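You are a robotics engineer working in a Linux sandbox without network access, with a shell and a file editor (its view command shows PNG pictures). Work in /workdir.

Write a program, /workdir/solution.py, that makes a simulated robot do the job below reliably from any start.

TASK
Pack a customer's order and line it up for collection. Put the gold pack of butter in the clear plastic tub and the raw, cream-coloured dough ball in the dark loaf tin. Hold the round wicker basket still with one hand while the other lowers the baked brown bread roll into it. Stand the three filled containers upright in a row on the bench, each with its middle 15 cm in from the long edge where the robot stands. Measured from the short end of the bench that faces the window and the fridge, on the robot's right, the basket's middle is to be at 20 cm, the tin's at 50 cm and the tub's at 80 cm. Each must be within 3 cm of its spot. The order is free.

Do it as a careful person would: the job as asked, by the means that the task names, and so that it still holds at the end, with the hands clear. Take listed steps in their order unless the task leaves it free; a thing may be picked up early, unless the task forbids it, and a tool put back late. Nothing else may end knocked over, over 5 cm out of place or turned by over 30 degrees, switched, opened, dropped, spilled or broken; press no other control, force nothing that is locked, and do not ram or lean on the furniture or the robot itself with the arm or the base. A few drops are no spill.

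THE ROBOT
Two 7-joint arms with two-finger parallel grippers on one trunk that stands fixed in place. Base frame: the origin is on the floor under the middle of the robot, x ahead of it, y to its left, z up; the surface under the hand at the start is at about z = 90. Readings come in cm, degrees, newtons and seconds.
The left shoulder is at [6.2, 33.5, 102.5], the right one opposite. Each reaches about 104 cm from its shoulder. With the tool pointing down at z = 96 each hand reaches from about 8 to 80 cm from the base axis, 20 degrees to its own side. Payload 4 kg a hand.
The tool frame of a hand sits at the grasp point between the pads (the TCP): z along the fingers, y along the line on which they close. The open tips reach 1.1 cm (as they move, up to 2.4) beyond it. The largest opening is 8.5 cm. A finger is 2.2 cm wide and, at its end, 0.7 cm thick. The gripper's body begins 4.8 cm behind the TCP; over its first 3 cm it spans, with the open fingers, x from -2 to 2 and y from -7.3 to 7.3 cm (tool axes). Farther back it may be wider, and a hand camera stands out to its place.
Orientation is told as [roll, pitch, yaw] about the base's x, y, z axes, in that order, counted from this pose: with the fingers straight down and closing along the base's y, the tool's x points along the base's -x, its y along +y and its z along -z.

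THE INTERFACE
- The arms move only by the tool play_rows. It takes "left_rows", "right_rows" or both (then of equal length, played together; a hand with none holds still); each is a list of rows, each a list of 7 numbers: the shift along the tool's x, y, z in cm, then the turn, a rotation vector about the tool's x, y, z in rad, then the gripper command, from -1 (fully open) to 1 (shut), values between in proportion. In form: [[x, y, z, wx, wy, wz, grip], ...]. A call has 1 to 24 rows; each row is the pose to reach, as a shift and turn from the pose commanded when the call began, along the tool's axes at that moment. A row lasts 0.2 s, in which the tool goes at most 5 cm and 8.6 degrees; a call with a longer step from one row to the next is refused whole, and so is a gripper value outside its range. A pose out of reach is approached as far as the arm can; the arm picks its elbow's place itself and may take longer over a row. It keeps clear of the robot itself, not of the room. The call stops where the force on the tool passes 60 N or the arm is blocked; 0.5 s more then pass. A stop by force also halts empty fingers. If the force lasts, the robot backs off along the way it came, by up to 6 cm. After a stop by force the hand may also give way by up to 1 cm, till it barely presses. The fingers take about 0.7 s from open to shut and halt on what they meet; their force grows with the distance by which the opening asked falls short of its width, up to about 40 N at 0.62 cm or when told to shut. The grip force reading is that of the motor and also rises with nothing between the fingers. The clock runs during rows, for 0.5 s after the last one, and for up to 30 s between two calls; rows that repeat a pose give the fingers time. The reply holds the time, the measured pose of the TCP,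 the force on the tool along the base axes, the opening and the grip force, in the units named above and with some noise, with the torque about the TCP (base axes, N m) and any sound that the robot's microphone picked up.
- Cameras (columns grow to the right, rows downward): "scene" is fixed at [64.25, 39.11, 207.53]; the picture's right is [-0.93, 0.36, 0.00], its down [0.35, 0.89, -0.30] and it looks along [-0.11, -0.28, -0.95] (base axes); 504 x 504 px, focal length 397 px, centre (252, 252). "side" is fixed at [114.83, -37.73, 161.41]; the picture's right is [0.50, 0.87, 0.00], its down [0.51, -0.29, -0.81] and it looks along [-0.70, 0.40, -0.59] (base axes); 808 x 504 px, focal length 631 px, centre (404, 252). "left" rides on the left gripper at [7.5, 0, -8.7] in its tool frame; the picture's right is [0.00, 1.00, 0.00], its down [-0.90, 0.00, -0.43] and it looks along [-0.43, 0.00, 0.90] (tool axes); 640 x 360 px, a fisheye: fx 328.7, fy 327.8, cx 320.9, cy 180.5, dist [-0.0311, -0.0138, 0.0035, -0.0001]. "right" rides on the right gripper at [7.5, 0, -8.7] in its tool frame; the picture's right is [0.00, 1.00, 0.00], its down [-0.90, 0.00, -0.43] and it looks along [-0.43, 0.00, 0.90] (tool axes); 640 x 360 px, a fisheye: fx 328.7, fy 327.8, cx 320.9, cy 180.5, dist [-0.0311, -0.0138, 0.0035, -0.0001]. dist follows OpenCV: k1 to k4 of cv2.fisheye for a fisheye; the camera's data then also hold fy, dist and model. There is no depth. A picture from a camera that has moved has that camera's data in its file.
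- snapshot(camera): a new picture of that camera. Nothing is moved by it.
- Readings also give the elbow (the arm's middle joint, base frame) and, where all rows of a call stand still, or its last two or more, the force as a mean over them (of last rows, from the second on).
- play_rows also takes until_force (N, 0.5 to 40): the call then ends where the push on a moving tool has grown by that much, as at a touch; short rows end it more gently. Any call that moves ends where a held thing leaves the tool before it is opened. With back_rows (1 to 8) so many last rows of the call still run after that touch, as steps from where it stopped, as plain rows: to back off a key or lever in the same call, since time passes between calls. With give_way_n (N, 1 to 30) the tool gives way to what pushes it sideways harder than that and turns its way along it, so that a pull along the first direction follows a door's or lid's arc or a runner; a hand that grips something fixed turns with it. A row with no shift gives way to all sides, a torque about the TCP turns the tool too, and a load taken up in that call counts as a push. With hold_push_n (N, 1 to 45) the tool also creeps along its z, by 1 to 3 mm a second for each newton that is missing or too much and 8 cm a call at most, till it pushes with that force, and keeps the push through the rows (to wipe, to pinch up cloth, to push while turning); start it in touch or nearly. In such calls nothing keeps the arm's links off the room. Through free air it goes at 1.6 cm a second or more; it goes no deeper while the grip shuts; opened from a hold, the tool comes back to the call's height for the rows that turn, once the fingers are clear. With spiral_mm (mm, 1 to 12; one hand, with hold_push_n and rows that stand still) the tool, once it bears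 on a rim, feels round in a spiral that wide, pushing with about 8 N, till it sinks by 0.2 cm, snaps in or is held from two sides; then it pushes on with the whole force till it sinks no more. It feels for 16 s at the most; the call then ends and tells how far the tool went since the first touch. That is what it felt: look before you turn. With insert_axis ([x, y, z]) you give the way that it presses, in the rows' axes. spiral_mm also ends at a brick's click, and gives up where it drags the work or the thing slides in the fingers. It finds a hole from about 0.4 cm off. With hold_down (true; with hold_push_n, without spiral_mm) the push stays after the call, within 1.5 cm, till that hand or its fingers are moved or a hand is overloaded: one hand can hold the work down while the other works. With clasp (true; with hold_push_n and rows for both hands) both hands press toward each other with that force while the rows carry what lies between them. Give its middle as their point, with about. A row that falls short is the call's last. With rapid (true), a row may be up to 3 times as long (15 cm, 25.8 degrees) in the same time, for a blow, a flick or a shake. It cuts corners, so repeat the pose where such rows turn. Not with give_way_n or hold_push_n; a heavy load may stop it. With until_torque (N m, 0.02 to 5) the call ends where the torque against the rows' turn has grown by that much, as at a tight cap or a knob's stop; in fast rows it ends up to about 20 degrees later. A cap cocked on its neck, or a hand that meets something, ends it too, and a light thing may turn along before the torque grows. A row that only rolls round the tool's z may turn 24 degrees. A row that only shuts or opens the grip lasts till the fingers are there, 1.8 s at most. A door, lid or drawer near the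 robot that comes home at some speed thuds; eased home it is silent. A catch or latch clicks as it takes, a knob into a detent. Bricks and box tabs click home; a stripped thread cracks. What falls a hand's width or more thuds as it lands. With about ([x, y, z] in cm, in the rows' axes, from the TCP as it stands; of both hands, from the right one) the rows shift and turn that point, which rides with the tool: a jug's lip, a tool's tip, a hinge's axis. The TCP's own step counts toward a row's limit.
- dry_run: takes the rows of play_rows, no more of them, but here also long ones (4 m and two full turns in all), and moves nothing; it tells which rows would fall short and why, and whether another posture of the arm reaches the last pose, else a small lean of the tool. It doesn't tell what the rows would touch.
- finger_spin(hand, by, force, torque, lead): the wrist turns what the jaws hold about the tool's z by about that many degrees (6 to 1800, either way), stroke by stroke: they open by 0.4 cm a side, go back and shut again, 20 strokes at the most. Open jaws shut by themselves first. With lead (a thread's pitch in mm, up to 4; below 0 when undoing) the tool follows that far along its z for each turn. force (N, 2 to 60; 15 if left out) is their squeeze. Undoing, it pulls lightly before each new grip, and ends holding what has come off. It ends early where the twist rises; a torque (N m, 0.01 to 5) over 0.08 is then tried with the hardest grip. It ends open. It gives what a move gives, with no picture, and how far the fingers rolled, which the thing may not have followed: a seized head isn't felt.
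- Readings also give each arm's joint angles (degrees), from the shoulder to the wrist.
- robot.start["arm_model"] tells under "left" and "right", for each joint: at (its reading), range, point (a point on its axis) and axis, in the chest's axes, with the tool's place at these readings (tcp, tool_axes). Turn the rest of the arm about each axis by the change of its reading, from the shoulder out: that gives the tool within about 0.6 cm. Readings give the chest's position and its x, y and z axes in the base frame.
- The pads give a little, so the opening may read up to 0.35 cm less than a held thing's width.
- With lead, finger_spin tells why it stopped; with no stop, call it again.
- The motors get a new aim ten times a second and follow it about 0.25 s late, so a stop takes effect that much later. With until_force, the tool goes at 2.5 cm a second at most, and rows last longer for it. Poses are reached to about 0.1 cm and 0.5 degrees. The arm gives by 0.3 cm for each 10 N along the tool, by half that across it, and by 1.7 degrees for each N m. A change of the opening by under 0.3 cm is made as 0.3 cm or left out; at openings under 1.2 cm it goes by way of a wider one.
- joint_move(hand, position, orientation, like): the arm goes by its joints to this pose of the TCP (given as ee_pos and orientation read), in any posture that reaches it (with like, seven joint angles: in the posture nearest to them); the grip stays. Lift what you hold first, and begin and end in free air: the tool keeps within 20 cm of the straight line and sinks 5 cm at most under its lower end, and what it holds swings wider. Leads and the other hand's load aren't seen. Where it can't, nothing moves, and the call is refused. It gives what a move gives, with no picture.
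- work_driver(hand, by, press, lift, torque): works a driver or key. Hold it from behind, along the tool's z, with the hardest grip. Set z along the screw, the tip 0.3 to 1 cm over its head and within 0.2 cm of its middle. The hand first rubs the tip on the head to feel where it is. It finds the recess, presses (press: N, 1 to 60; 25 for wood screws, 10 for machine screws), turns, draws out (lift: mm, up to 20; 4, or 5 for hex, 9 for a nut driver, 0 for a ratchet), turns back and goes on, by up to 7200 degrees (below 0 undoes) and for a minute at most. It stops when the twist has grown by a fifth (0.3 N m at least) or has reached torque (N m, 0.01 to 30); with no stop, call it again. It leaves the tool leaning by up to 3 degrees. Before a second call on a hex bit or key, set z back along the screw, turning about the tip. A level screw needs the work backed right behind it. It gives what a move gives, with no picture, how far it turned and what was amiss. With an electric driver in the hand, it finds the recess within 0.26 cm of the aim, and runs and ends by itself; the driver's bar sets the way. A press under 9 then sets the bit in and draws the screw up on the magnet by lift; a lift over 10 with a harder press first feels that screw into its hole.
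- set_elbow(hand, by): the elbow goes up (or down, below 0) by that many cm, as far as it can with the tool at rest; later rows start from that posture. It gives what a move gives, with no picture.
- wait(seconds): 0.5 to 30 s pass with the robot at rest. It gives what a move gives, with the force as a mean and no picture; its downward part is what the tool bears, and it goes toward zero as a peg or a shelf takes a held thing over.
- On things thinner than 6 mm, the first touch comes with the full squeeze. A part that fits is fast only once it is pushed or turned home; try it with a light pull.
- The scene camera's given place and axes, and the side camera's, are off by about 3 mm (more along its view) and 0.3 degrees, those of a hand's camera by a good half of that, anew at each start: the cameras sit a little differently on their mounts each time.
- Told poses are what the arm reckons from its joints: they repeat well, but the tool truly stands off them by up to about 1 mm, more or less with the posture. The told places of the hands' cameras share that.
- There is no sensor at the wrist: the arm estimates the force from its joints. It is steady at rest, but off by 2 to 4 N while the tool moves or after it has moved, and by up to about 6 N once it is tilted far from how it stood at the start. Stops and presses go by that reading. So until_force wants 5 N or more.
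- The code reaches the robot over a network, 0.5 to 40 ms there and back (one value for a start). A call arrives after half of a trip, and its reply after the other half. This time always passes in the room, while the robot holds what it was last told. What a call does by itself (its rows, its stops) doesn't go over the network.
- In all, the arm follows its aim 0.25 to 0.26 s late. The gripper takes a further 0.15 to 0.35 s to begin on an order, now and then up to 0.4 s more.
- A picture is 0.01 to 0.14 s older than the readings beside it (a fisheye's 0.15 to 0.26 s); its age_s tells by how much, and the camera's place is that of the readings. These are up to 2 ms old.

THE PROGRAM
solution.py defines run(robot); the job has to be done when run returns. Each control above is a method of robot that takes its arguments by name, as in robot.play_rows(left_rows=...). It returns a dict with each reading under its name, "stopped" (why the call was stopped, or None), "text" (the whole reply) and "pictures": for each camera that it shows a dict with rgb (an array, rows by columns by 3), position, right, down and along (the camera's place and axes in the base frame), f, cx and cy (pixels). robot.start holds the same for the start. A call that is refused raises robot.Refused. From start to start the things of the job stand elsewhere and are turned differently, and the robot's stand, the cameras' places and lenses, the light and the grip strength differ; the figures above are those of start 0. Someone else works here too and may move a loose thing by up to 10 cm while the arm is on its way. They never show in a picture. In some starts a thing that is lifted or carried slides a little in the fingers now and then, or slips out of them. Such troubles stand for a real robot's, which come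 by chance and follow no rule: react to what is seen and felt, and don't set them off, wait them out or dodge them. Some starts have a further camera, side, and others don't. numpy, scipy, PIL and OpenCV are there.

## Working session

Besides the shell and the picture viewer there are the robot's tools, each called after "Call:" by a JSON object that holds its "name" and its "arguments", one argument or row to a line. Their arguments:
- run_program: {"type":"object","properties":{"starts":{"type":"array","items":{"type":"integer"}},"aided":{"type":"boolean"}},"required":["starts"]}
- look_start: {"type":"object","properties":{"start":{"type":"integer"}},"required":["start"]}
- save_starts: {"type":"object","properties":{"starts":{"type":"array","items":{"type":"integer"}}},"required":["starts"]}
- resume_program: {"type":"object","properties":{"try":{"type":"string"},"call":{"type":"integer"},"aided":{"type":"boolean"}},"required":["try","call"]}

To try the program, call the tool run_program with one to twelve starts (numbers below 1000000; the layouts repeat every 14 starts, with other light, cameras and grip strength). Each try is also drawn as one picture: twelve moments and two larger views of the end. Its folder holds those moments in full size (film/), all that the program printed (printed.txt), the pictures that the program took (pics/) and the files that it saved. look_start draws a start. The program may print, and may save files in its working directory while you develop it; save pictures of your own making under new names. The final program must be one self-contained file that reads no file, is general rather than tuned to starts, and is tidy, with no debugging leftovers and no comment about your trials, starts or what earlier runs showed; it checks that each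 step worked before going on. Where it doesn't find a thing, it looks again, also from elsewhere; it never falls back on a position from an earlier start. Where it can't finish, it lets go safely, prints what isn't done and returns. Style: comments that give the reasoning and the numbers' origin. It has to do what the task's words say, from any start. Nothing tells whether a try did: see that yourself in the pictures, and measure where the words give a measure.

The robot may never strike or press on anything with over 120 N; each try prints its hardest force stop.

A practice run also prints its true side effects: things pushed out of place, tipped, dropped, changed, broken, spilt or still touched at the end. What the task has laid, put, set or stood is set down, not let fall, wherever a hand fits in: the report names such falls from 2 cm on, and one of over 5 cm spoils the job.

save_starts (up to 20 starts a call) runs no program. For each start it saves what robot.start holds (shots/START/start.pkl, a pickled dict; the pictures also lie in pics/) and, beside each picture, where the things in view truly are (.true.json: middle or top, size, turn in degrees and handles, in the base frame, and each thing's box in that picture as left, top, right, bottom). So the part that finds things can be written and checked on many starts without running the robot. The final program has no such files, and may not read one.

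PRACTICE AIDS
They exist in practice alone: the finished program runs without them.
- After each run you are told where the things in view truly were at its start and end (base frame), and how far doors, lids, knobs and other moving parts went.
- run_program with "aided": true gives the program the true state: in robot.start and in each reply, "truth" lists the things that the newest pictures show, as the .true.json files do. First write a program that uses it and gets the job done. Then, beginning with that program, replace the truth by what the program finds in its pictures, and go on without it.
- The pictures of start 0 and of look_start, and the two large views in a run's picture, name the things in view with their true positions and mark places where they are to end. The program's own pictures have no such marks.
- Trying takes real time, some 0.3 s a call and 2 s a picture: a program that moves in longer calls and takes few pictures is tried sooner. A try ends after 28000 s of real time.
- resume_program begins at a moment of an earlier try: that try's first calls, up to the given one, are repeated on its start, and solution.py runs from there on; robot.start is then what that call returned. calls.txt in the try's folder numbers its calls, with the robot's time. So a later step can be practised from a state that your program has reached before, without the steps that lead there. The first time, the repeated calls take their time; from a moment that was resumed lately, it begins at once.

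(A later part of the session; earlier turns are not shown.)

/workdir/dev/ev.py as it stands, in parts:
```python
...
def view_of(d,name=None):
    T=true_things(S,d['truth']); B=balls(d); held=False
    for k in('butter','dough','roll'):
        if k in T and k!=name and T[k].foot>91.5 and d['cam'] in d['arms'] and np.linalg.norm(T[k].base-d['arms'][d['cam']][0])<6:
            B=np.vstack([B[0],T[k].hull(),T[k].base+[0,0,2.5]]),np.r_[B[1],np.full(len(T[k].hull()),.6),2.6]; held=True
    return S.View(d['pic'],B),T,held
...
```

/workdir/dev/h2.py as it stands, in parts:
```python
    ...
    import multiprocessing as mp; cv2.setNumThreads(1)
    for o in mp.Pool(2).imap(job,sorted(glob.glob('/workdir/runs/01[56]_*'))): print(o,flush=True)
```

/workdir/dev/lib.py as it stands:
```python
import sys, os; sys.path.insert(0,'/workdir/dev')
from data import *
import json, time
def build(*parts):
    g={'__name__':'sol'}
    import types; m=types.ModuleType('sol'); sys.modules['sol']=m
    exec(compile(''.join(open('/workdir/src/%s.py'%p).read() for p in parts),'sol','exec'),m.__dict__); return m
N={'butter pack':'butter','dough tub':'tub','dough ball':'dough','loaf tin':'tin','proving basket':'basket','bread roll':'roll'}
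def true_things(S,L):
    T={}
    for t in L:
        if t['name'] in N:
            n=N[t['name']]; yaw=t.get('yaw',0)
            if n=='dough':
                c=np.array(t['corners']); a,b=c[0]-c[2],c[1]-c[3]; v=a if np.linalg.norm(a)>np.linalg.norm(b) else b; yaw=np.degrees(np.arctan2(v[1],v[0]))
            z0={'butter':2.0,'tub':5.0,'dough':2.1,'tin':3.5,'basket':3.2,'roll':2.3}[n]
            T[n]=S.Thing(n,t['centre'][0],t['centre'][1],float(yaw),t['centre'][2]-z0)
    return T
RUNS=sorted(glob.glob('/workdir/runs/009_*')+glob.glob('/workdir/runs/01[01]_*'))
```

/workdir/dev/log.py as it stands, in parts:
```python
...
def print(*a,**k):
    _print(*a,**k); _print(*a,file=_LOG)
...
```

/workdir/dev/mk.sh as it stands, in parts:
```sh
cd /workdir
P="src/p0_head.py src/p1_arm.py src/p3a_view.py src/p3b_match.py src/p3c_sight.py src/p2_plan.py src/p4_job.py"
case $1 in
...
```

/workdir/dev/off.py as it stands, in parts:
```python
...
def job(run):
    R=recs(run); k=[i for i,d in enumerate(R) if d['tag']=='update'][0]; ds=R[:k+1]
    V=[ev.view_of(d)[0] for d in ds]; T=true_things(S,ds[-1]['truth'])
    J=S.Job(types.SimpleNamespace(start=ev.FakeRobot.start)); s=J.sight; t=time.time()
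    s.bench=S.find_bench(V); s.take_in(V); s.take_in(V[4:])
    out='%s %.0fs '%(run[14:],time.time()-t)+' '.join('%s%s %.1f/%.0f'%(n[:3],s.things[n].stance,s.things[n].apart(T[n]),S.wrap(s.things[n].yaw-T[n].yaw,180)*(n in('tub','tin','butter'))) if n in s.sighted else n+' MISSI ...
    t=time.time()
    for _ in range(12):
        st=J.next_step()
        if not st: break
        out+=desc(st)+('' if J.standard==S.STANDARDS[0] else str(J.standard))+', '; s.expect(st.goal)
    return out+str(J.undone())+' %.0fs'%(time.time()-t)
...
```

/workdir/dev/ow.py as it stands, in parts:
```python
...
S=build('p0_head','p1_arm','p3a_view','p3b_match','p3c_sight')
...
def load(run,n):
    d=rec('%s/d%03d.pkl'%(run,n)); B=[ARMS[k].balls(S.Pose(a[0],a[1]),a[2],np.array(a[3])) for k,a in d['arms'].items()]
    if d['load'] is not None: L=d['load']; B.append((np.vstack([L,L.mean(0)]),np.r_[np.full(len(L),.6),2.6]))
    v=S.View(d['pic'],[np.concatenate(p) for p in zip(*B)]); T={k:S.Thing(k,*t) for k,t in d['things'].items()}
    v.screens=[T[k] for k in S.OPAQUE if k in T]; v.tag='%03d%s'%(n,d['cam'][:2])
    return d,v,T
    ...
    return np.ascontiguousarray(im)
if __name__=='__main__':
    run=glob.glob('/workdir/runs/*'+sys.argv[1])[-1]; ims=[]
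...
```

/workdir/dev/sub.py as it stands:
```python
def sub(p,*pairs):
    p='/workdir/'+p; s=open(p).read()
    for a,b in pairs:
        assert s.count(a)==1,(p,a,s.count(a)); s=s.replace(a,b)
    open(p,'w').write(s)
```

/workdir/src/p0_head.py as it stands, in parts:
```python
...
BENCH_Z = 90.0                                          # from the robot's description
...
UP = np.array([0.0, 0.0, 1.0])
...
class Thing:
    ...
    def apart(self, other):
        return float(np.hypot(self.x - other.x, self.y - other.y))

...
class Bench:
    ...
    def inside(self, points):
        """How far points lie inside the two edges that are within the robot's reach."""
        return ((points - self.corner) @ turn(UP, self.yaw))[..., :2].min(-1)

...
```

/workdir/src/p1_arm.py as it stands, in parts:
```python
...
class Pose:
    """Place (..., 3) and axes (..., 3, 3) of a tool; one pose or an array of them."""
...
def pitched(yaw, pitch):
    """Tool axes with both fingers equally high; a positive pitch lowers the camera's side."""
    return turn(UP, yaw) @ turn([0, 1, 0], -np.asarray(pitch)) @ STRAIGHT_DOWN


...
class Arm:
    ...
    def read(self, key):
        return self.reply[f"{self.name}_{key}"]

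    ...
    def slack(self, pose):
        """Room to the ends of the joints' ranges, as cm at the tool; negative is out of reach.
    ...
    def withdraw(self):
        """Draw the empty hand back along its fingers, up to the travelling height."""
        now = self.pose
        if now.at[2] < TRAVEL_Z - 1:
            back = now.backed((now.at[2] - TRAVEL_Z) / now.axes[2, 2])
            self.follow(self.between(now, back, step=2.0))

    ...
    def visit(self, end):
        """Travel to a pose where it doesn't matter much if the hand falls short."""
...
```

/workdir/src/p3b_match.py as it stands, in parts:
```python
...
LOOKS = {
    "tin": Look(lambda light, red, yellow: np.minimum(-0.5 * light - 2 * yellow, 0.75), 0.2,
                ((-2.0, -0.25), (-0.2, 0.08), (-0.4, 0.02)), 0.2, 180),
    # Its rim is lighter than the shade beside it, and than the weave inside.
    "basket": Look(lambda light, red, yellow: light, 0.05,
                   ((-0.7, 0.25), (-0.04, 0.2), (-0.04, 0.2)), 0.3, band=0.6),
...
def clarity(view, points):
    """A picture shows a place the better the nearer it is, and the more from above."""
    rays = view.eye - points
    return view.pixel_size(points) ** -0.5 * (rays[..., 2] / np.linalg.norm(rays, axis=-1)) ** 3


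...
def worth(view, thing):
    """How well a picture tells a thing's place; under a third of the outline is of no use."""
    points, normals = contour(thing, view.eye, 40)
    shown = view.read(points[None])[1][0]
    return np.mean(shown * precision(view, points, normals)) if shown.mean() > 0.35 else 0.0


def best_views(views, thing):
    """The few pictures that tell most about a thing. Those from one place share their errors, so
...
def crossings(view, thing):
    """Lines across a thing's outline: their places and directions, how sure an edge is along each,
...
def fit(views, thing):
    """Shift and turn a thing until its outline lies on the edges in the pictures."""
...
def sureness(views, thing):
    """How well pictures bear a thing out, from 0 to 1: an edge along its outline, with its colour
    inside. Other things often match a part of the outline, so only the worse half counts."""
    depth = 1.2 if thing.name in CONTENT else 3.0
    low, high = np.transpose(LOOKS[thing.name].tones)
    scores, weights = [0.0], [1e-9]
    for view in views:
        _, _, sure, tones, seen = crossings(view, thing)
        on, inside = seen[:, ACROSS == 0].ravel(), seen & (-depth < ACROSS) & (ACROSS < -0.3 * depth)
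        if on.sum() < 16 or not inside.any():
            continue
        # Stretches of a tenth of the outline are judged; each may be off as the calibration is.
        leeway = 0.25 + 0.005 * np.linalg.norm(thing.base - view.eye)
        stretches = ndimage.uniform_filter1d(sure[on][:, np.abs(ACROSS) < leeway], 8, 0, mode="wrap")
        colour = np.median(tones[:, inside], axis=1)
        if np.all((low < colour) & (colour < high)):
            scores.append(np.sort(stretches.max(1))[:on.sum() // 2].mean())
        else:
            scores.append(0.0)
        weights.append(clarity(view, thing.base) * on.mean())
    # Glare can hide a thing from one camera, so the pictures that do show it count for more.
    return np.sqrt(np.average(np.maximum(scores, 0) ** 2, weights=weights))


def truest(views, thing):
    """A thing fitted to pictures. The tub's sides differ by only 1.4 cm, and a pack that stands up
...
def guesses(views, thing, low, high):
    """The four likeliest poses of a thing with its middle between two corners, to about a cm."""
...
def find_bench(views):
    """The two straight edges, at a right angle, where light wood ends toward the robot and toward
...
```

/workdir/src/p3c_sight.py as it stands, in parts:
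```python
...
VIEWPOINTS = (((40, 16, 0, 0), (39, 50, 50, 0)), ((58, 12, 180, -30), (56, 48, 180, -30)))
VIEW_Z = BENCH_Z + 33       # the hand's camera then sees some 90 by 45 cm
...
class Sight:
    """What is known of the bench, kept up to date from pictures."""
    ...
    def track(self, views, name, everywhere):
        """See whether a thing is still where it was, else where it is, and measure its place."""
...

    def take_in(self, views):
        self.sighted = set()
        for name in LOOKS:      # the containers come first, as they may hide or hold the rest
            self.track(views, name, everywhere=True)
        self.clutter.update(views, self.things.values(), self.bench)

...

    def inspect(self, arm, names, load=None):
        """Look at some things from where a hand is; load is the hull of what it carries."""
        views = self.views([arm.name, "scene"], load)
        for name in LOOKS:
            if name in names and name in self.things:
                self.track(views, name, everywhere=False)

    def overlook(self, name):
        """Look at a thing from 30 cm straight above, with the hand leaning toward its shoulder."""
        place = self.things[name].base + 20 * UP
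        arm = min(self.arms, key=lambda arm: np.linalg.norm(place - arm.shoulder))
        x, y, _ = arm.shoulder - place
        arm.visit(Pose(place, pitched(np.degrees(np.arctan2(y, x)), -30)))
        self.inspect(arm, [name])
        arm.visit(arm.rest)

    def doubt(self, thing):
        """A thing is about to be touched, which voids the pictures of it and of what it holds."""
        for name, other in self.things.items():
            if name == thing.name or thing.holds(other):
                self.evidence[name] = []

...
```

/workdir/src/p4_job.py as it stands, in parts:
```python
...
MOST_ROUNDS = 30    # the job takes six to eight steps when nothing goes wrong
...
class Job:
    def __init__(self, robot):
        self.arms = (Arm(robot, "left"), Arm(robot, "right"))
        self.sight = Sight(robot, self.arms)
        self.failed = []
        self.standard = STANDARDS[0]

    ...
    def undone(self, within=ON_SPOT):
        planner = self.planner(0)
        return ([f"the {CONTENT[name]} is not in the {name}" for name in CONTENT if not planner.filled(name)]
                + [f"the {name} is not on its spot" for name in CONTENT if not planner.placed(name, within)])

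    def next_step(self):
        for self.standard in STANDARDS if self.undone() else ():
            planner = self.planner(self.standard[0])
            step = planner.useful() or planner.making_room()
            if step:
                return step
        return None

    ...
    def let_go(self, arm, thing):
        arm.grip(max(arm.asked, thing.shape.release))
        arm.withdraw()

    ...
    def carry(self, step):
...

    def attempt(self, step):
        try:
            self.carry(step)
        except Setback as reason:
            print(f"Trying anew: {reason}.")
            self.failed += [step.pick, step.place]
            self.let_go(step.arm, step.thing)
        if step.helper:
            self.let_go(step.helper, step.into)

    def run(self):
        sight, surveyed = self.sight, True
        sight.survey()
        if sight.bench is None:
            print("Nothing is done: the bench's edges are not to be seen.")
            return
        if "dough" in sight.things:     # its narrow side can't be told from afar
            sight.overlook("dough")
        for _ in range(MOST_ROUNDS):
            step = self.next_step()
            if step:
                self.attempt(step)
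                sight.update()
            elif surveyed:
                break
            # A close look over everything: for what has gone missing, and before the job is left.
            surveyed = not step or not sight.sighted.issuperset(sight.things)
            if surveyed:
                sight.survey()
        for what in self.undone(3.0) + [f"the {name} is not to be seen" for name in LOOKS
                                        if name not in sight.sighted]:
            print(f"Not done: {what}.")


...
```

View /workdir/tmp/a.png

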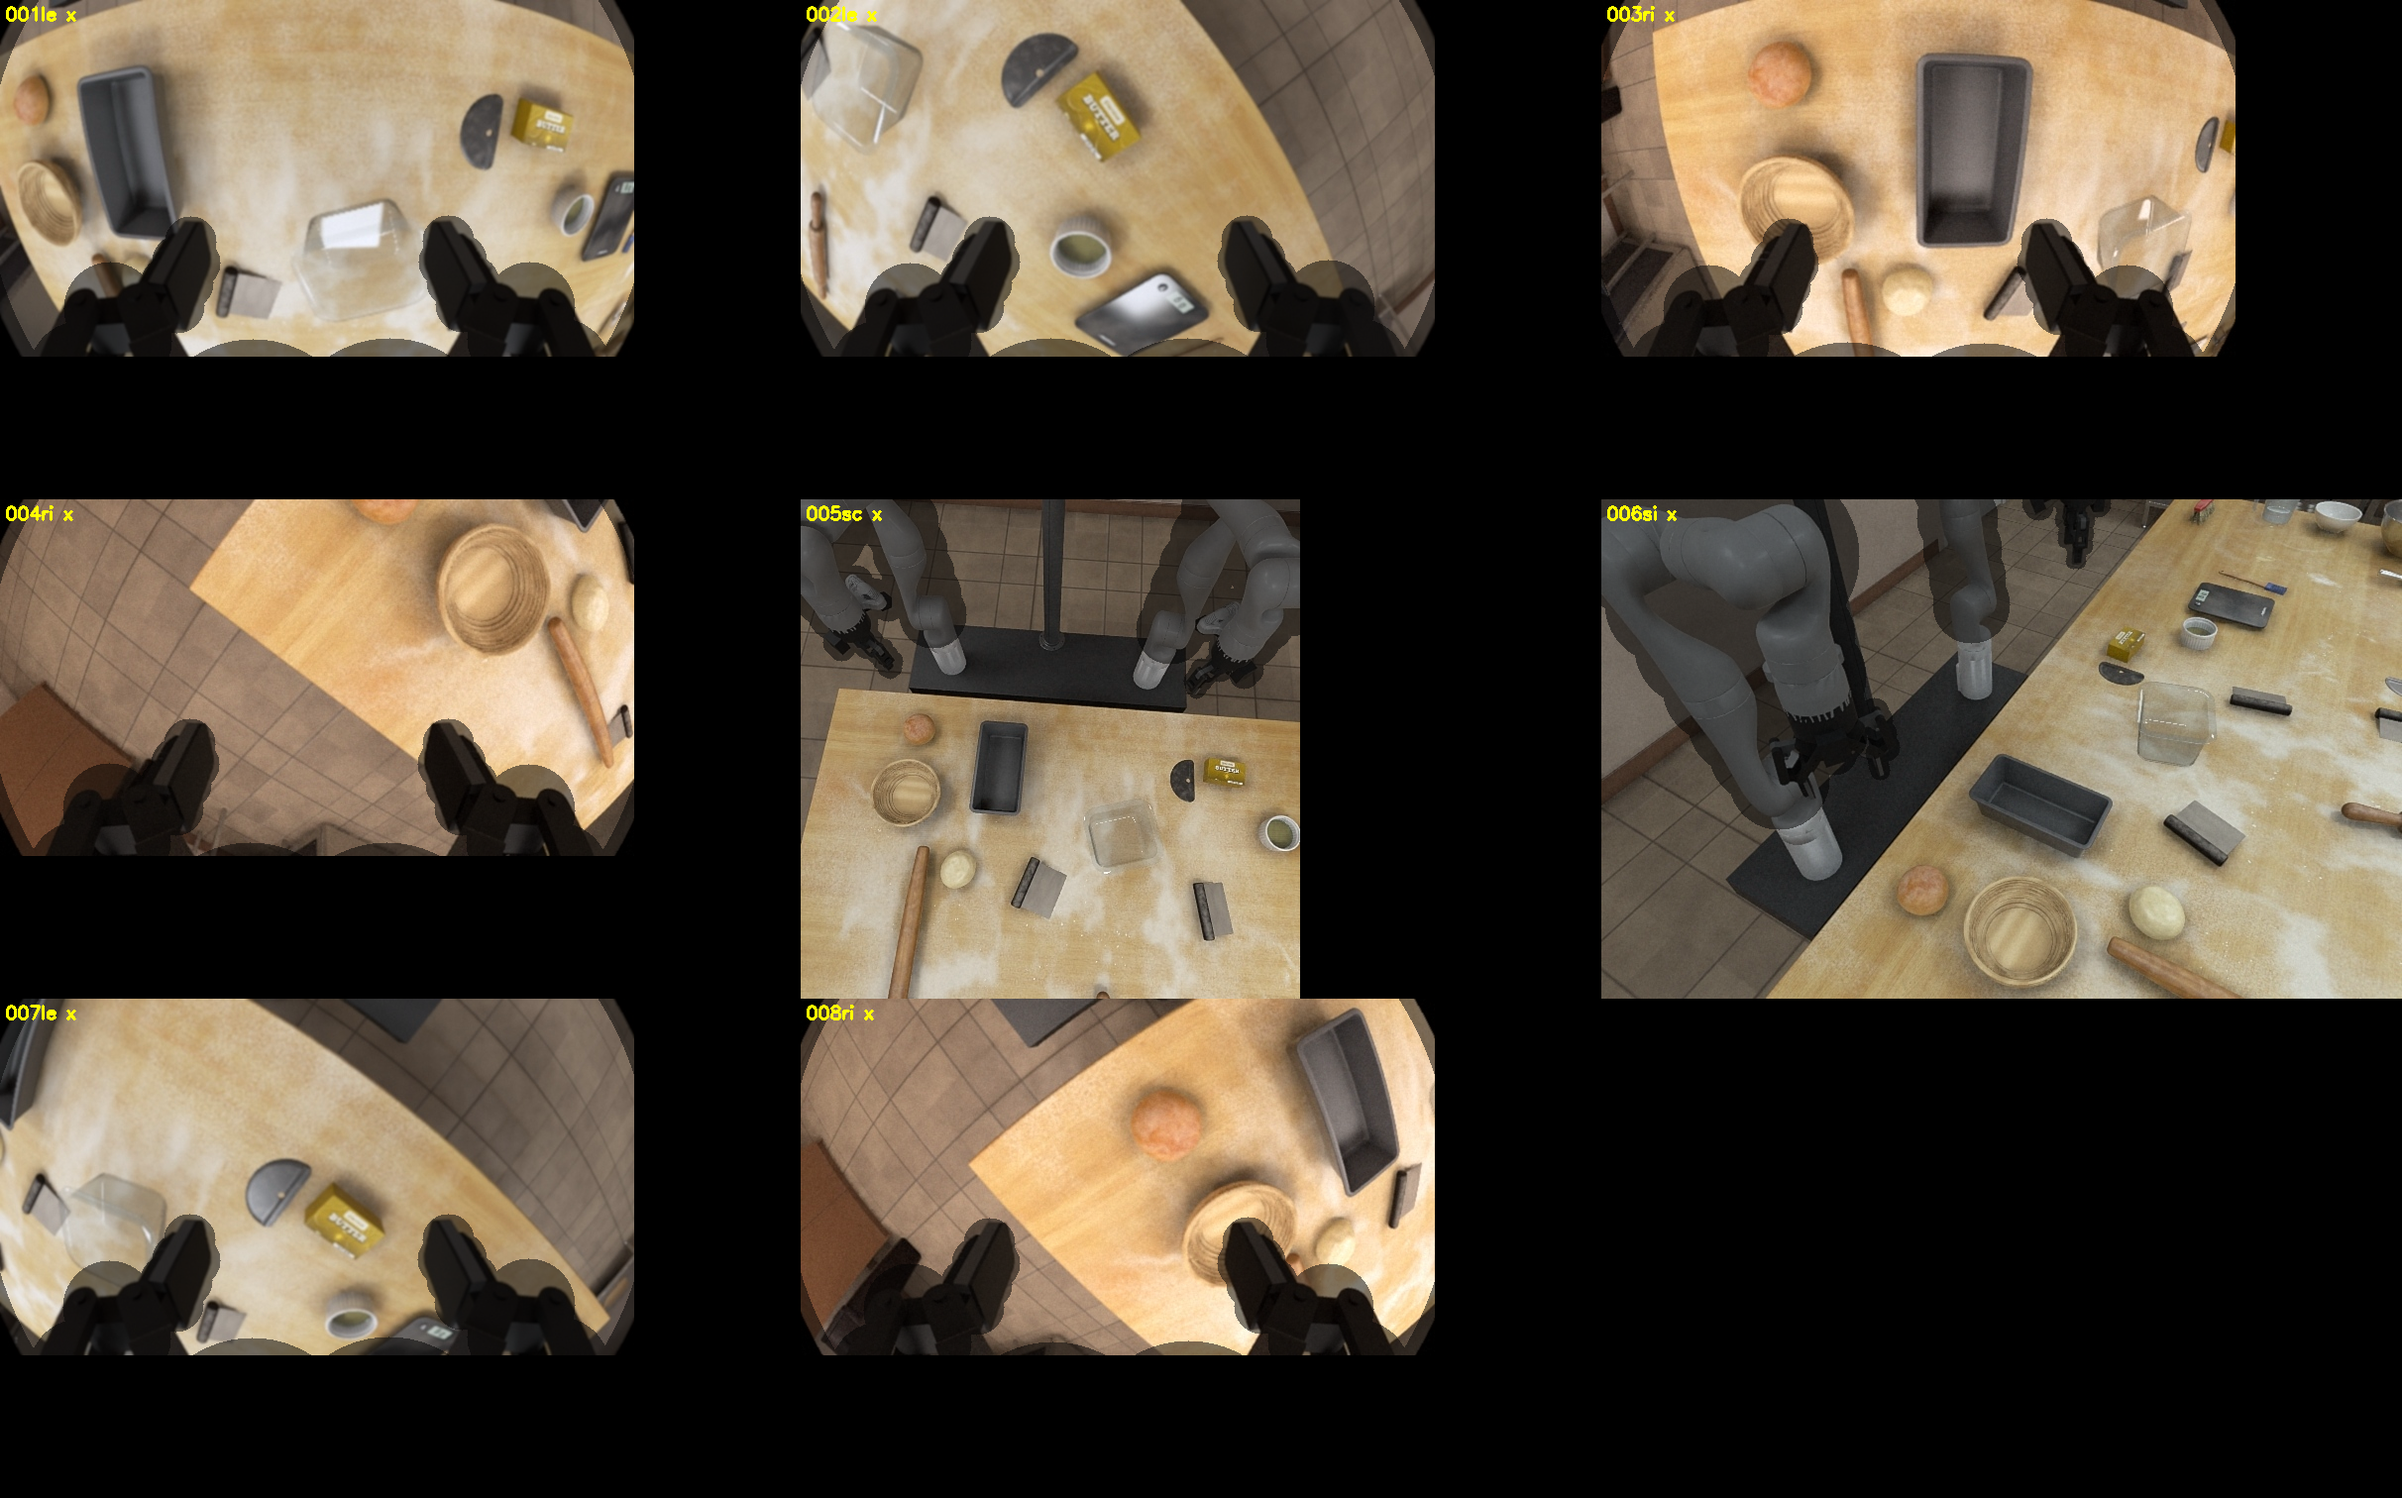

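```bash
cd /workdir/dev && cat > t4.py <<'EOF'
from ow import *
import types
run='/workdir/runs/016_start71'
L=[load(run,n) for n in range(1,9)]; V=[l[1] for l in L]; cams=[l[0]['cam'] for l in L]
T=true_things(S,L[-1][0]['truth'])
s=S.Sight(types.SimpleNamespace(start={'pictures':cams}),[]); s.bench=S.find_bench(V); s.take_in(V)
for n in T:
    print(n,s.things[n].apart(T[n]),s.things[n])
    if s.things[n].apart(T[n])>3:
        for g in S.guesses(V,S.Thing(n,0,0),s.bench.corner[:2],(100,85))+[T[n]]:
            tv=S.best_views(V,g); m=S.truest(tv,g); print('  ',g.x,g.y,g.yaw,'->',round(m.x,1),round(m.y,1),round(m.yaw),round(S.sureness(tv,m),2),[(v.tag,round(S.sureness([v],m),2)) for v in tv])
EOF
python3 t4.py
```

```text
butter 0.4465422712344479 Thing(name='butter', x=np.float64(42.22999999999992), y=np.float64(50.350000000001685), yaw=np.float64(86.33333333333334), foot=90.0, stance='')
tub 55.99026076024509 Thing(name='tub', x=np.float64(56.52000000000004), y=np.float64(78.07000000000217), yaw=np.float64(85.8030303030303), foot=90.0, stance='')
   62.35000000000005 21.950000000001367 109.09090909090908 -> 62.4 22.1 107 0.36 [('001le', np.float64(0.33)), ('002le', np.float64(0.37)), ('005sc', np.float64(0.33)), ('007le', np.float64(0.33)), ('006si', np.float64(0.48))]
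   56.75000000000004 78.35000000000217 88.63636363636363 -> 56.5 78.1 86 0.37 [('002le', np.float64(0.47)), ('006si', np.float64(0.0)), ('001le', np.float64(0.0))]
   92.75000000000007 53.15000000000181 129.54545454545453 -> 92.7 53.1 129 0.17 [('005sc', np.float64(0.22)), ('006si', np.float64(0.0)), ('003ri', np.float64(0.0))]
   89.95000000000007 49.950000000001765 74.99999999999999 -> 90.2 50.2 75 0.3 [('005sc', np.float64(0.36)), ('006si', np.float64(0.0)), ('003ri', np.float64(0.0))]
   62.5 22.4 106.0 -> 62.4 22.1 108 0.36 [('002le', np.float64(0.37)), ('001le', np.float64(0.33)), ('005sc', np.float64(0.33)), ('006si', np.float64(0.47)), ('007le', np.float64(0.32))]
dough 0.4123105625610326 Thing(name='dough', x=np.float64(73.2999999999998), y=np.float64(-18.299999999999294), yaw=np.float64(126.82553191489365), foot=90.0, stance='')
tin 0.19849433241215345 Thing(name='tin', x=np.float64(46.75000000000003), y=np.float64(-9.92999999999906), yaw=np.float64(0.0), foot=90.0, stance='')
basket 0.05830951894792351 Thing(name='basket', x=np.float64(55.27000000000004), y=np.float64(-33.449999999999406), yaw=np.float64(0.0), foot=90.0, stance='')
roll 0.25961509971513724 Thing(name='roll', x=np.float64(36.34999999999994), y=np.float64(-34.12999999999951), yaw=np.float64(0.0), foot=90.0, stance='')
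```

```bash
cd /workdir/dev && cat > m1.py <<'EOF'
# true vs false candidates in surveys; keeps per-view crossings summary for the tub
from ow import *
import types, ev; ev.S=S
def survey(run):
    if run in RUNS:
        R=[rec(f) for f in sorted(glob.glob(run+'/d*.pkl'))[:8]]; k=[i for i,d in enumerate(R) if d['tag']=='update'][0]; ds=R[:k+1]; V=[ev.view_of(d)[0] for d in ds]
        for i,(v,d) in enumerate(zip(V,ds)): v.tag='%d%s'%(i+1,d['cam'][:2])
    else:
        L=[load(run,n) for n in range(1,9)]; L=L[:[l[0]['cam'] for l in L].index('left',3)+2]; V=[l[1] for l in L]; ds=[l[0] for l in L]
    T=true_things(S,ds[-1]['truth']); T['dough']=replace(T['dough'],yaw=-24.)
    for v in V: v.screens=[T[k] for k in S.OPAQUE]
    return V,T
def job(run):
    V,T=survey(run); b=S.find_bench(V); out=[]
    for n in (sys.argv[1:] or T):
        for g in S.guesses(V,S.Thing(n,0,0),b.corner[:2],(100,85)):
            if b.inside(g.base)<1: continue
            tv=S.best_views(V,g); m=S.truest(tv,g); per=[]
            for v in tv:
                _,_,sure,tones,seen=S.crossings(v,m); z=[np.median(tones[:,seen&(S.ACROSS>a)&(S.ACROSS<c)],axis=1) if (seen&(S.ACROSS>a)&(S.ACROSS<c)).any() else np.zeros(3) for a,c in((-1.2,-.36),(-4,-2))]
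                per.append((v.tag,float(S.sureness([v],m)),float(S.clarity(v,m.base)*seen[:,50].mean()),z))
            out.append((run[14:],n,m.apart(T[n])<1.5,float(S.sureness(tv,m)),(round(m.x-b.corner[0]),round(m.y-b.corner[1])),per))
    return out
ALL=RUNS+sorted(glob.glob('/workdir/runs/01[56]_*'))
if __name__=='__main__':
    import multiprocessing as mp; cv2.setNumThreads(1)
    A=[o for r in mp.Pool(2).imap(job,ALL) for o in r]; pickle.dump(A,open('/workdir/tmp/m1.pkl','wb'))
    for n in sorted({a[1] for a in A}):
        t=sorted(a[3] for a in A if a[1]==n and a[2]); f=sorted([(round(a[3],2),a[4],a[0]) for a in A if a[1]==n and not a[2]])[::-1]
        print(n,len(t),'true low',np.array(t[:6]),'false high',f[:8])
EOF
time python3 m1.py
```

```text
basket 37 true low [0.55 0.59 0.61 0.63 0.64 0.65] false high [(0.24, (34, 138), '011_start3'), (0.22, (34, 138), '016_start74'), (0.22, (33, 138), '016_start72'), (0.21, (41, 138), '011_start23'), (0.21, (37, 135), '011_start6'), (0.2, (35, 136), '011_start22'), (0.2, (34, 136), '015_start59'), (0.19, (35, 139), '011_start23')]
butter 37 true low [0.43 0.47 0.47 0.48 0.48 0.49] false high [(0.2, (5, 77), '010_start12'), (0.16, (31, 135), '011_start5'), (0.16, (3, 72), '016_start67'), (0.14, (4, 69), '011_start11'), (0.13, (6, 70), '010_start12'), (0.11, (33, 134), '015_start5'), (0.1, (32, 134), '009_start1'), (0.1, (7, 69), '016_start68')]
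dough 37 true low [0.49 0.5  0.51 0.56 0.57 0.58] false high [(0.42, (26, 29), '015_start5'), (0.37, (30, 34), '016_start65'), (0.36, (32, 143), '016_start65'), (0.36, (31, 145), '016_start65'), (0.34, (32, 16), '011_start35'), (0.31, (76, 39), '016_start68'), (0.31, (29, 18), '016_start69'), (0.31, (27, 31), '016_start74')]
roll 37 true low [0.54 0.56 0.56 0.57 0.57 0.58] false high [(0.32, (56, 35), '011_start47'), (0.32, (55, 35), '010_start7'), (0.31, (54, 35), '011_start5'), (0.29, (55, 35), '016_start74'), (0.29, (55, 34), '011_start6'), (0.28, (56, 35), '010_start8'), (0.28, (54, 34), '015_start60'), (0.27, (55, 35), '010_start2')]
tin 37 true low [0.47 0.47 0.48 0.48 0.49 0.5 ] false high [(0.42, (35, 140), '015_start5'), (0.37, (37, 142), '016_start71'), (0.28, (37, 141), '016_start66'), (0.25, (31, 142), '016_start71'), (0.2, (36, 141), '011_start6'), (0.18, (37, 142), '010_start13'), (0.17, (33, 133), '011_start11'), (0.16, (36, 146), '016_start65')]
tub 37 true low [0.33 0.34 0.36 0.38 0.4  0.42] false high [(0.37, (32, 139), '016_start71'), (0.35, (67, 85), '011_start3'), (0.34, (66, 86), '011_start4'), (0.33, (29, 138), '011_start47'), (0.32, (66, 90), '011_start10'), (0.3, (65, 111), '016_start71'), (0.3, (64, 86), '011_start6'), (0.3, (48, 42), '010_start8')]
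real	2m45.386s
user	5m11.201s
sys	0m4.114s
```

```bash
cd /workdir/dev && python3 - <<'EOF'
import pickle, numpy as np
np.set_printoptions(linewidth=200,suppress=True,precision=2)
A=pickle.load(open('/workdir/tmp/m1.pkl','rb'))
for n in ('tub','tin','dough'):
    print('==',n)
    for zi,zn in enumerate(('rim','inner')):
        Z=np.array([p[3][zi] for a in A if a[1]==n and a[2] for p in a[5] if p[2]>.5]); print(zn,len(Z),np.percentile(Z,[0,2,50,98,100],axis=0).T.tolist().__repr__()[:0],np.percentile(Z,[0,2,50,98,100],axis=0).T)
    F=sorted([a for a in A if a[1]==n and not a[2]],key=lambda a:-a[3])[:12 if n=='tub' else 4]
    for a in F: print(a[0],round(a[3],2),a[4],[(p[0],round(p[1],2),round(p[2],1),p[3][0] if p[1]>.2 else '',p[3][1] if p[1]>.2 else '') for p in a[5]].__repr__().replace('array','').replace("dtype=float32","").replace(", ''",""))
    T=sorted([a for a in A if a[1]==n and a[2]],key=lambda a:a[3])[:6]
    for a in T: print('T',a[0],round(a[3],2),[(p[0],round(p[1],2),round(p[2],1)) for p in a[5]])
EOF
```

```text
== tub
rim 131  [[-0.13 -0.11  0.01  0.11  0.13]
 [-0.09 -0.07 -0.05 -0.02  0.01]
 [-0.17 -0.13 -0.08 -0.05 -0.04]]
inner 131  [[-0.16 -0.13 -0.03  0.09  0.1 ]
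 [-0.06 -0.06 -0.03  0.01  0.04]
 [-0.12 -0.1  -0.05  0.02  0.04]]
016_start71 0.37 (32, 139) [('002le', 0.47, 0.6, ([-0.3 , -0.04, -0.11], ), ([-0.43, -0.04, -0.12], )), ('006si', 0.0, 0.2), ('001le', 0.0, 0.2)]
011_start3 0.35 (67, 85) [('8sc', 0.35, 0.9, ([ 0.13, -0.03, -0.06], ), ([ 0.08, -0.  ,  0.01], ))]
011_start4 0.34 (66, 86) [('8sc', 0.34, 1.4, ([ 0.21, -0.06, -0.1 ], ), ([ 0.11, -0.01, -0.02], ))]
011_start47 0.33 (29, 138) [('1le', 0.33, 0.2, ([-0.4 , -0.04, -0.15], ), ([-0.62, -0.05, -0.16], ))]
011_start10 0.32 (66, 90) [('8sc', 0.36, 1.5, ([ 0.11, -0.04, -0.08], ), ([ 0.04, -0.01, -0.  ], )), ('7si', 0.11, 0.5)]
011_start6 0.3 (64, 86) [('8sc', 0.3, 1.2, ([ 0.16, -0.04, -0.08], ), ([ 0.09, -0.01, -0.01], ))]
016_start71 0.3 (65, 111) [('005sc', 0.36, 1.0, ([ 0.13, -0.02, -0.03], ), ([0.09, 0.  , 0.02], )), ('006si', 0.0, 0.4), ('003ri', 0.0, 0.1)]
010_start8 0.3 (48, 42) [('3ri', 0.21, 0.6, ([ 0.07, -0.02, -0.01], ), ([ 0.11, -0.02, -0.03], )), ('5sc', 0.36, 1.7, ([-0.02,  0.03,  0.  ], ), ([-0.09,  0.09,  0.04], )), ('4ri', 0.11, 0.4), ('2le', 0.07, 0.2)]
010_start7 0.29 (65, 89) [('5sc', 0.29, 1.6, ([ 0.23, -0.06, -0.11], ), ([ 0.13, -0.02, -0.03], ))]
011_start59 0.29 (50, 87) [('8sc', 0.27, 1.3, ([ 0.08, -0.02, -0.03], ), ([ 0.1 , -0.02, -0.02], )), ('7si', 0.32, 1.2, ([ 0.14, -0.05, -0.1 ], ), ([ 0.07, -0.02, -0.03], )), ('1le', 0.27, 0.2, ([ 0.09, -0.02, -0.04], ), ([ 0.13, -0.04, -0.08], ))]
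011_start47 0.28 (42, 124) [('7si', 0.3, 0.4, ([ 0.05, -0.04, -0.03], ), ([-0.16, -0.06,  0.06], )), ('3ri', 0.0, 0.1)]
016_start73 0.28 (49, 86) [('002le', 0.05, 0.7), ('005sc', 0.35, 1.5, ([ 0.21, -0.06, -0.11], ), ([ 0.1 , -0.01, -0.  ], )), ('001le', 0.19, 0.2), ('006si', 0.24, 0.4, ([ 0.11, -0.05, -0.11], ), ([ 0.11, -0.04, -0.1 ], ))]
T 009_start1 0.33 [('2le', 0.25, 1.0), ('1le', 0.35, 1.1), ('5sc', 0.38, 1.7), ('3ri', 0.2, 0.4)]
T 010_start9 0.34 [('2le', 0.19, 0.5), ('1le', 0.29, 1.0), ('5sc', 0.41, 1.6), ('3ri', 0.18, 0.2)]
T 016_start71 0.36 [('001le', 0.33, 1.1), ('002le', 0.37, 1.1), ('005sc', 0.33, 1.8), ('007le', 0.33, 0.5), ('006si', 0.48, 0.7)]
T 010_start8 0.38 [('1le', 0.37, 1.2), ('2le', 0.45, 0.9), ('5sc', 0.34, 1.7), ('3ri', 0.43, 0.4)]
T 016_start70 0.4 [('002le', 0.42, 1.2), ('001le', 0.38, 0.7), ('005sc', 0.32, 1.8), ('007le', 0.15, 0.4), ('006si', 0.56, 0.9)]
T 010_start2 0.42 [('1le', 0.34, 1.2), ('5sc', 0.51, 2.1), ('2le', 0.15, 0.6), ('3ri', 0.49, 0.3), ('4ri', 0.29, 0.2)]
== tin
rim 177  [[-0.99 -0.87 -0.62 -0.39 -0.33]
 [-0.1  -0.1  -0.07 -0.03 -0.  ]
 [-0.24 -0.23 -0.2  -0.13 -0.11]]
inner 177  [[-1.15 -1.11 -0.94 -0.81 -0.8 ]
 [-0.12 -0.11 -0.08 -0.04 -0.01]
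 [-0.25 -0.25 -0.21 -0.18 -0.17]]
015_start5 0.42 (35, 140) [('002le', 0.54, 0.3, ([-0.81, -0.  , -0.06], ), ([-0.72, -0.05, -0.14], )), ('001le', 0.0, 0.2)]
016_start71 0.37 (37, 142) [('002le', 0.52, 0.4, ([-0.73, -0.01, -0.09], ), ([-0.65, -0.05, -0.12], )), ('001le', 0.0, 0.2), ('006si', 0.0, 0.2)]
016_start66 0.28 (37, 141) [('002le', 0.52, 0.3, ([-0.77, -0.01, -0.1 ], ), ([-0.52, -0.06, -0.13], )), ('001le', 0.0, 0.1), ('005sc', 0.0, 0.5), ('006si', 0.0, 0.1)]
016_start71 0.25 (31, 142) [('002le', 0.33, 0.6, ([-0.72,  0.03, -0.02], ), ([-0.63, -0.04, -0.11], )), ('001le', 0.0, 0.2), ('006si', 0.0, 0.2)]
T 011_start23 0.47 [('3ri', 0.57, 1.4), ('4ri', 0.5, 1.2), ('6ri', 0.38, 0.8), ('2le', 0.39, 0.7), ('1le', 0.35, 0.7)]
T 011_start59 0.47 [('3ri', 0.58, 1.4), ('1le', 0.52, 1.2), ('4ri', 0.43, 1.2), ('2le', 0.37, 0.9), ('6ri', 0.37, 0.8)]
T 011_start14 0.48 [('3ri', 0.64, 1.4), ('1le', 0.54, 1.2), ('4ri', 0.43, 1.1), ('2le', 0.3, 0.9), ('6ri', 0.29, 0.8)]
T 016_start74 0.48 [('003ri', 0.59, 1.2), ('001le', 0.52, 1.2), ('008ri', 0.33, 0.7), ('007le', 0.34, 0.7), ('006si', 0.47, 1.2)]
T 011_start3 0.49 [('3ri', 0.6, 1.4), ('1le', 0.53, 1.2), ('4ri', 0.47, 1.2), ('2le', 0.4, 1.0), ('6ri', 0.29, 0.8)]
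T 011_start47 0.5 [('3ri', 0.62, 1.2), ('1le', 0.56, 1.2), ('4ri', 0.4, 1.0), ('2le', 0.39, 1.0), ('6ri', 0.4, 0.7)]
== dough
rim 113  [[-0.07 -0.05  0.05  0.14  0.18]
 [-0.07 -0.04 -0.02  0.01  0.02]
 [-0.04 -0.01  0.03  0.06  0.07]]
inner 113  [[-0.03  0.06  0.18  0.26  0.26]
 [-0.1  -0.1  -0.06 -0.04 -0.01]
 [-0.13 -0.09 -0.03  0.01  0.03]]
015_start5 0.42 (26, 29) [('004ri', 0.45, 1.0, ([-0.04,  0.03,  0.07], ), ([ 0.04, -0.  ,  0.03], )), ('003ri', 0.37, 0.4, ([-0.03,  0.03,  0.08], ), ([ 0.08, -0.01,  0.01], )), ('005sc', 0.48, 1.6, ([-0.07,  0.04,  0.08], ), ([0.03, 0.02, 0.06], )), ('001le', 0.0, 0.2), ('006si', 0.0, 0.4)]
016_start65 0.37 (30, 34) [('004ri', 0.47, 1.0, ([-0.01,  0.02,  0.06], ), ([0.04, 0.01, 0.05], )), ('003ri', 0.52, 0.9, ([-0.  ,  0.02,  0.07], ), ([0.05, 0.  , 0.05], )), ('005sc', 0.0, 1.8), ('001le', 0.0, 0.3), ('006si', 0.49, 0.8, ([-0.03,  0.04,  0.08], ), ([0.08, 0.01, 0.05], ))]
016_start65 0.36 (32, 143) [('002le', 0.42, 0.7, ([-0.  , -0.07, -0.14], ), ([ 0.08, -0.08, -0.16], )), ('001le', 0.0, 0.3)]
016_start65 0.36 (31, 145) [('002le', 0.42, 0.7, ([-0.14, -0.07, -0.14], ), ([ 0.07, -0.08, -0.14], )), ('001le', 0.0, 0.2)]
T 010_start13 0.49 [('3ri', 0.41, 0.5), ('5sc', 0.52, 2.0), ('2le', 0.57, 0.3), ('4ri', 0.05, 0.2)]
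T 016_start65 0.5 [('003ri', 0.49, 0.7), ('004ri', 0.37, 0.6), ('005sc', 0.28, 1.8), ('006si', 0.72, 1.6), ('008ri', 0.12, 0.2)]
T 011_start10 0.51 [('3ri', 0.49, 0.9), ('4ri', 0.27, 0.8), ('6ri', 0.34, 0.5), ('2le', 0.5, 0.4), ('7si', 0.66, 1.4)]
T 016_start64 0.56 [('003ri', 0.43, 0.8), ('004ri', 0.36, 0.6), ('008ri', 0.31, 0.4), ('005sc', 0.72, 1.7), ('007le', 0.49, 0.1)]
T 011_start22 0.57 [('3ri', 0.51, 0.9), ('4ri', 0.34, 0.7), ('2le', 0.56, 0.4), ('6ri', 0.0, 0.4), ('8sc', 0.72, 1.7)]
T 011_start3 0.58 [('3ri', 0.45, 0.7), ('4ri', 0.29, 0.4), ('8sc', 0.69, 1.9), ('2le', 0.59, 0.4), ('6ri', 0.1, 0.2)]
```

```bash
cd /workdir && python3 - <<'EOF'
exec(open('dev/sub.py').read())
sub('src/p3b_match.py',("    scores, weights = [0.0], [1e-9]\n","    scores, weights = [0.0], [0.4]      # a doubt that one distant glimpse doesn't outweigh\n"))
s=open('src/p3c_sight.py').read()
a=s.index('    def take_in(self, views):'); b=s.index('    def inspect(self')
s=s[:a]+'''    def take_in(self, views, everywhere):
        self.sighted = set()
        for name in LOOKS:      # the containers come first, as they may hide or hold the rest
            self.track(views, name, everywhere)
        self.clutter.update(views, self.things.values(), self.bench)

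    def views_at_rest(self):
        for arm in self.arms:
            arm.withdraw()
        for arm in self.arms:
            arm.visit(arm.rest)
        return self.views([*self.fixed, *(arm.name for arm in self.arms)])

    def views_from(self, arm, poses):
        views = []
        for pose in poses:
            arm.visit(pose)
            views += self.views([arm.name])
        arm.visit(arm.rest)
        return views

    def views_from_above(self, thing):
        """From 30 cm, and as near as can be to a pitch of -25 degrees, which looks straight down."""
        place = thing.base + 20 * UP
        arm = min(self.arms, key=lambda arm: np.linalg.norm(place - arm.shoulder))
        x, y, _ = arm.shoulder - place
        yaw = np.degrees(np.arctan2(y, x))
        poses = [Pose(place, pitched(yaw, pitch)) for pitch in (-25, -10, -40, 0)]
        return self.views_from(arm, [max(poses, key=lambda pose: min(arm.slack(pose), 0))])

    def update(self):
        """Take the hands out of the way and look with all cameras."""
        self.take_in(self.views_at_rest(), everywhere=False)

    def calibrate(self, views):
        """A fixed camera misplaces all things alike, by up to 2 cm; the hands' closer pictures tell
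        by how much."""
        things = [self.things[name] for name in self.sighted]
        for camera, view in zip(self.fixed, views):
            errors = [thing.base - fit([view], thing).base for thing in things if worth(view, thing)]
            if len(errors) > 2:
                view.eye += np.median(errors, axis=0)
                self.fixed[camera] += np.median(errors, axis=0)

    def doubtful(self, name):
        """Whether a thing needs a close look: a faint match may be something else, or flour, and
        the dough's narrow side can't be told from afar."""
        thing, views = self.things[name], self.evidence[name]
        close = any(clarity(view, thing.base) > 2.9 for view in views)      # as from 40 cm above
        return not close and (name == "dough" or sureness(views, thing) < 0.45)

    def survey(self):
        """Look over the bench with the hands' cameras too, and further afield if need be."""
        views = []
        for viewpoints in VIEWPOINTS:
            for arm in self.arms:
                views += self.views_from(arm, [
                    Pose(np.array([x, arm.side * y, VIEW_Z]), pitched(arm.side * yaw, pitch))
                    for x, y, yaw, pitch in viewpoints])
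            at_rest = self.views_at_rest()
            views += at_rest
            self.bench = self.bench or find_bench(views)
            if not self.bench:
                continue
            self.take_in(views, everywhere=True)
            self.calibrate(at_rest)
            for name in 2 * list(LOOKS):    # a close look may turn up another match
                if name in self.sighted and self.doubtful(name):
                    views += self.views_from_above(self.things[name])
                    self.track(views, name, everywhere=True)
            sighted = self.sighted
            self.update()       # in case a thing was moved in the meantime
            self.sighted |= sighted
            if len(self.sighted) == len(LOOKS):
                return
        # What was seen being packed is still taken to be there; anything else is lost.
        self.things = {name: thing for name, thing in self.things.items()
                       if name in self.sighted or thing.foot > BENCH_Z}

'''+s[b:]
a=s.index('    def overlook(self'); b=s.index('    def doubt(self')
s=s[:a]+s[b:]
open('src/p3c_sight.py','w').write(s)
s=open('src/p4_job.py').read()
a=s.index('    def attempt(self'); b=s.index('        for what in self.undone(3.0)')
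s=s[:a]+'''    def attempt(self, step):
        try:
            self.carry(step)
            self.setbacks = 0
        except Setback as reason:
            print(f"Trying anew: {reason}.")
            self.setbacks += 1
            self.failed += [step.pick, step.place]
            self.let_go(step.arm, step.thing)
        if step.helper:
            self.let_go(step.helper, step.into)

    def run(self):
        sight, surveyed = self.sight, True
        sight.survey()
        if sight.bench is None:
            print("Nothing is done: the bench's edges are not to be seen.")
            return
        for _ in range(MOST_ROUNDS):
            step = self.next_step()
            if step:
                self.attempt(step)
                sight.update()
            elif surveyed:
                break
            # Look closely over everything before the job is left, when a thing has gone missing,
            # and when one setback follows another.
            surveyed = not step or not sight.sighted.issuperset(sight.things) or self.setbacks > 1
            if surveyed:
                sight.survey()
'''+s[b:]
s=s.replace("        self.failed = []\n","        self.failed = []        # poses of the hand in steps that went wrong\n        self.setbacks = 0       # since the last step that worked\n")
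open('src/p4_job.py','w').write(s)
EOF
sed -i 's/s.take_in(V); s.take_in(V\[4:\])/s.take_in(V,True); s.take_in(V[4:],False)/' dev/off.py; sh dev/mk.sh dev; grep -h "^    tub" runs/01[56]_*/log.txt | awk '{print $8}' | sort -n | awk '{a[NR]=$1} END{for(i=1;i<=30;i++) printf a[i]" "; print NR}'; for n in tin basket butter roll dough; do echo $n; grep -h "^    $n ok" runs/01[56]_*/log.txt | awk '{print $8}' | sort -n | head -20 | tr '\n' ' '; done
```

```text
1534 solution.py
0.00 0.00 0.39 0.39 0.39 0.39 0.39 0.40 0.40 0.40 0.40 0.41 0.41 0.41 0.42 0.42 0.42 0.42 0.42 0.42 0.43 0.43 0.43 0.43 0.44 0.44 0.44 0.44 0.44 0.44 430
tin
0.00 0.20 0.26 0.34 0.35 0.35 0.36 0.37 0.37 0.38 0.38 0.38 0.38 0.38 0.39 0.39 0.39 0.39 0.40 0.40 basket
0.05 0.06 0.15 0.45 0.45 0.48 0.49 0.51 0.54 0.55 0.55 0.56 0.56 0.57 0.57 0.57 0.57 0.57 0.57 0.57 butter
0.00 0.18 0.20 0.21 0.21 0.21 0.26 0.27 0.27 0.34 0.34 0.35 0.37 0.37 0.37 0.37 0.37 0.37 0.38 0.38 roll
0.31 0.32 0.33 0.35 0.36 0.38 0.39 0.40 0.40 0.40 0.41 0.42 0.42 0.42 0.43 0.43 0.43 0.43 0.44 0.44 dough
0.00 0.12 0.13 0.14 0.15 0.15 0.29 0.36 0.39 0.43 0.43 0.43 0.44 0.46 0.47 0.48 0.48 0.48 0.49 0.50 
```

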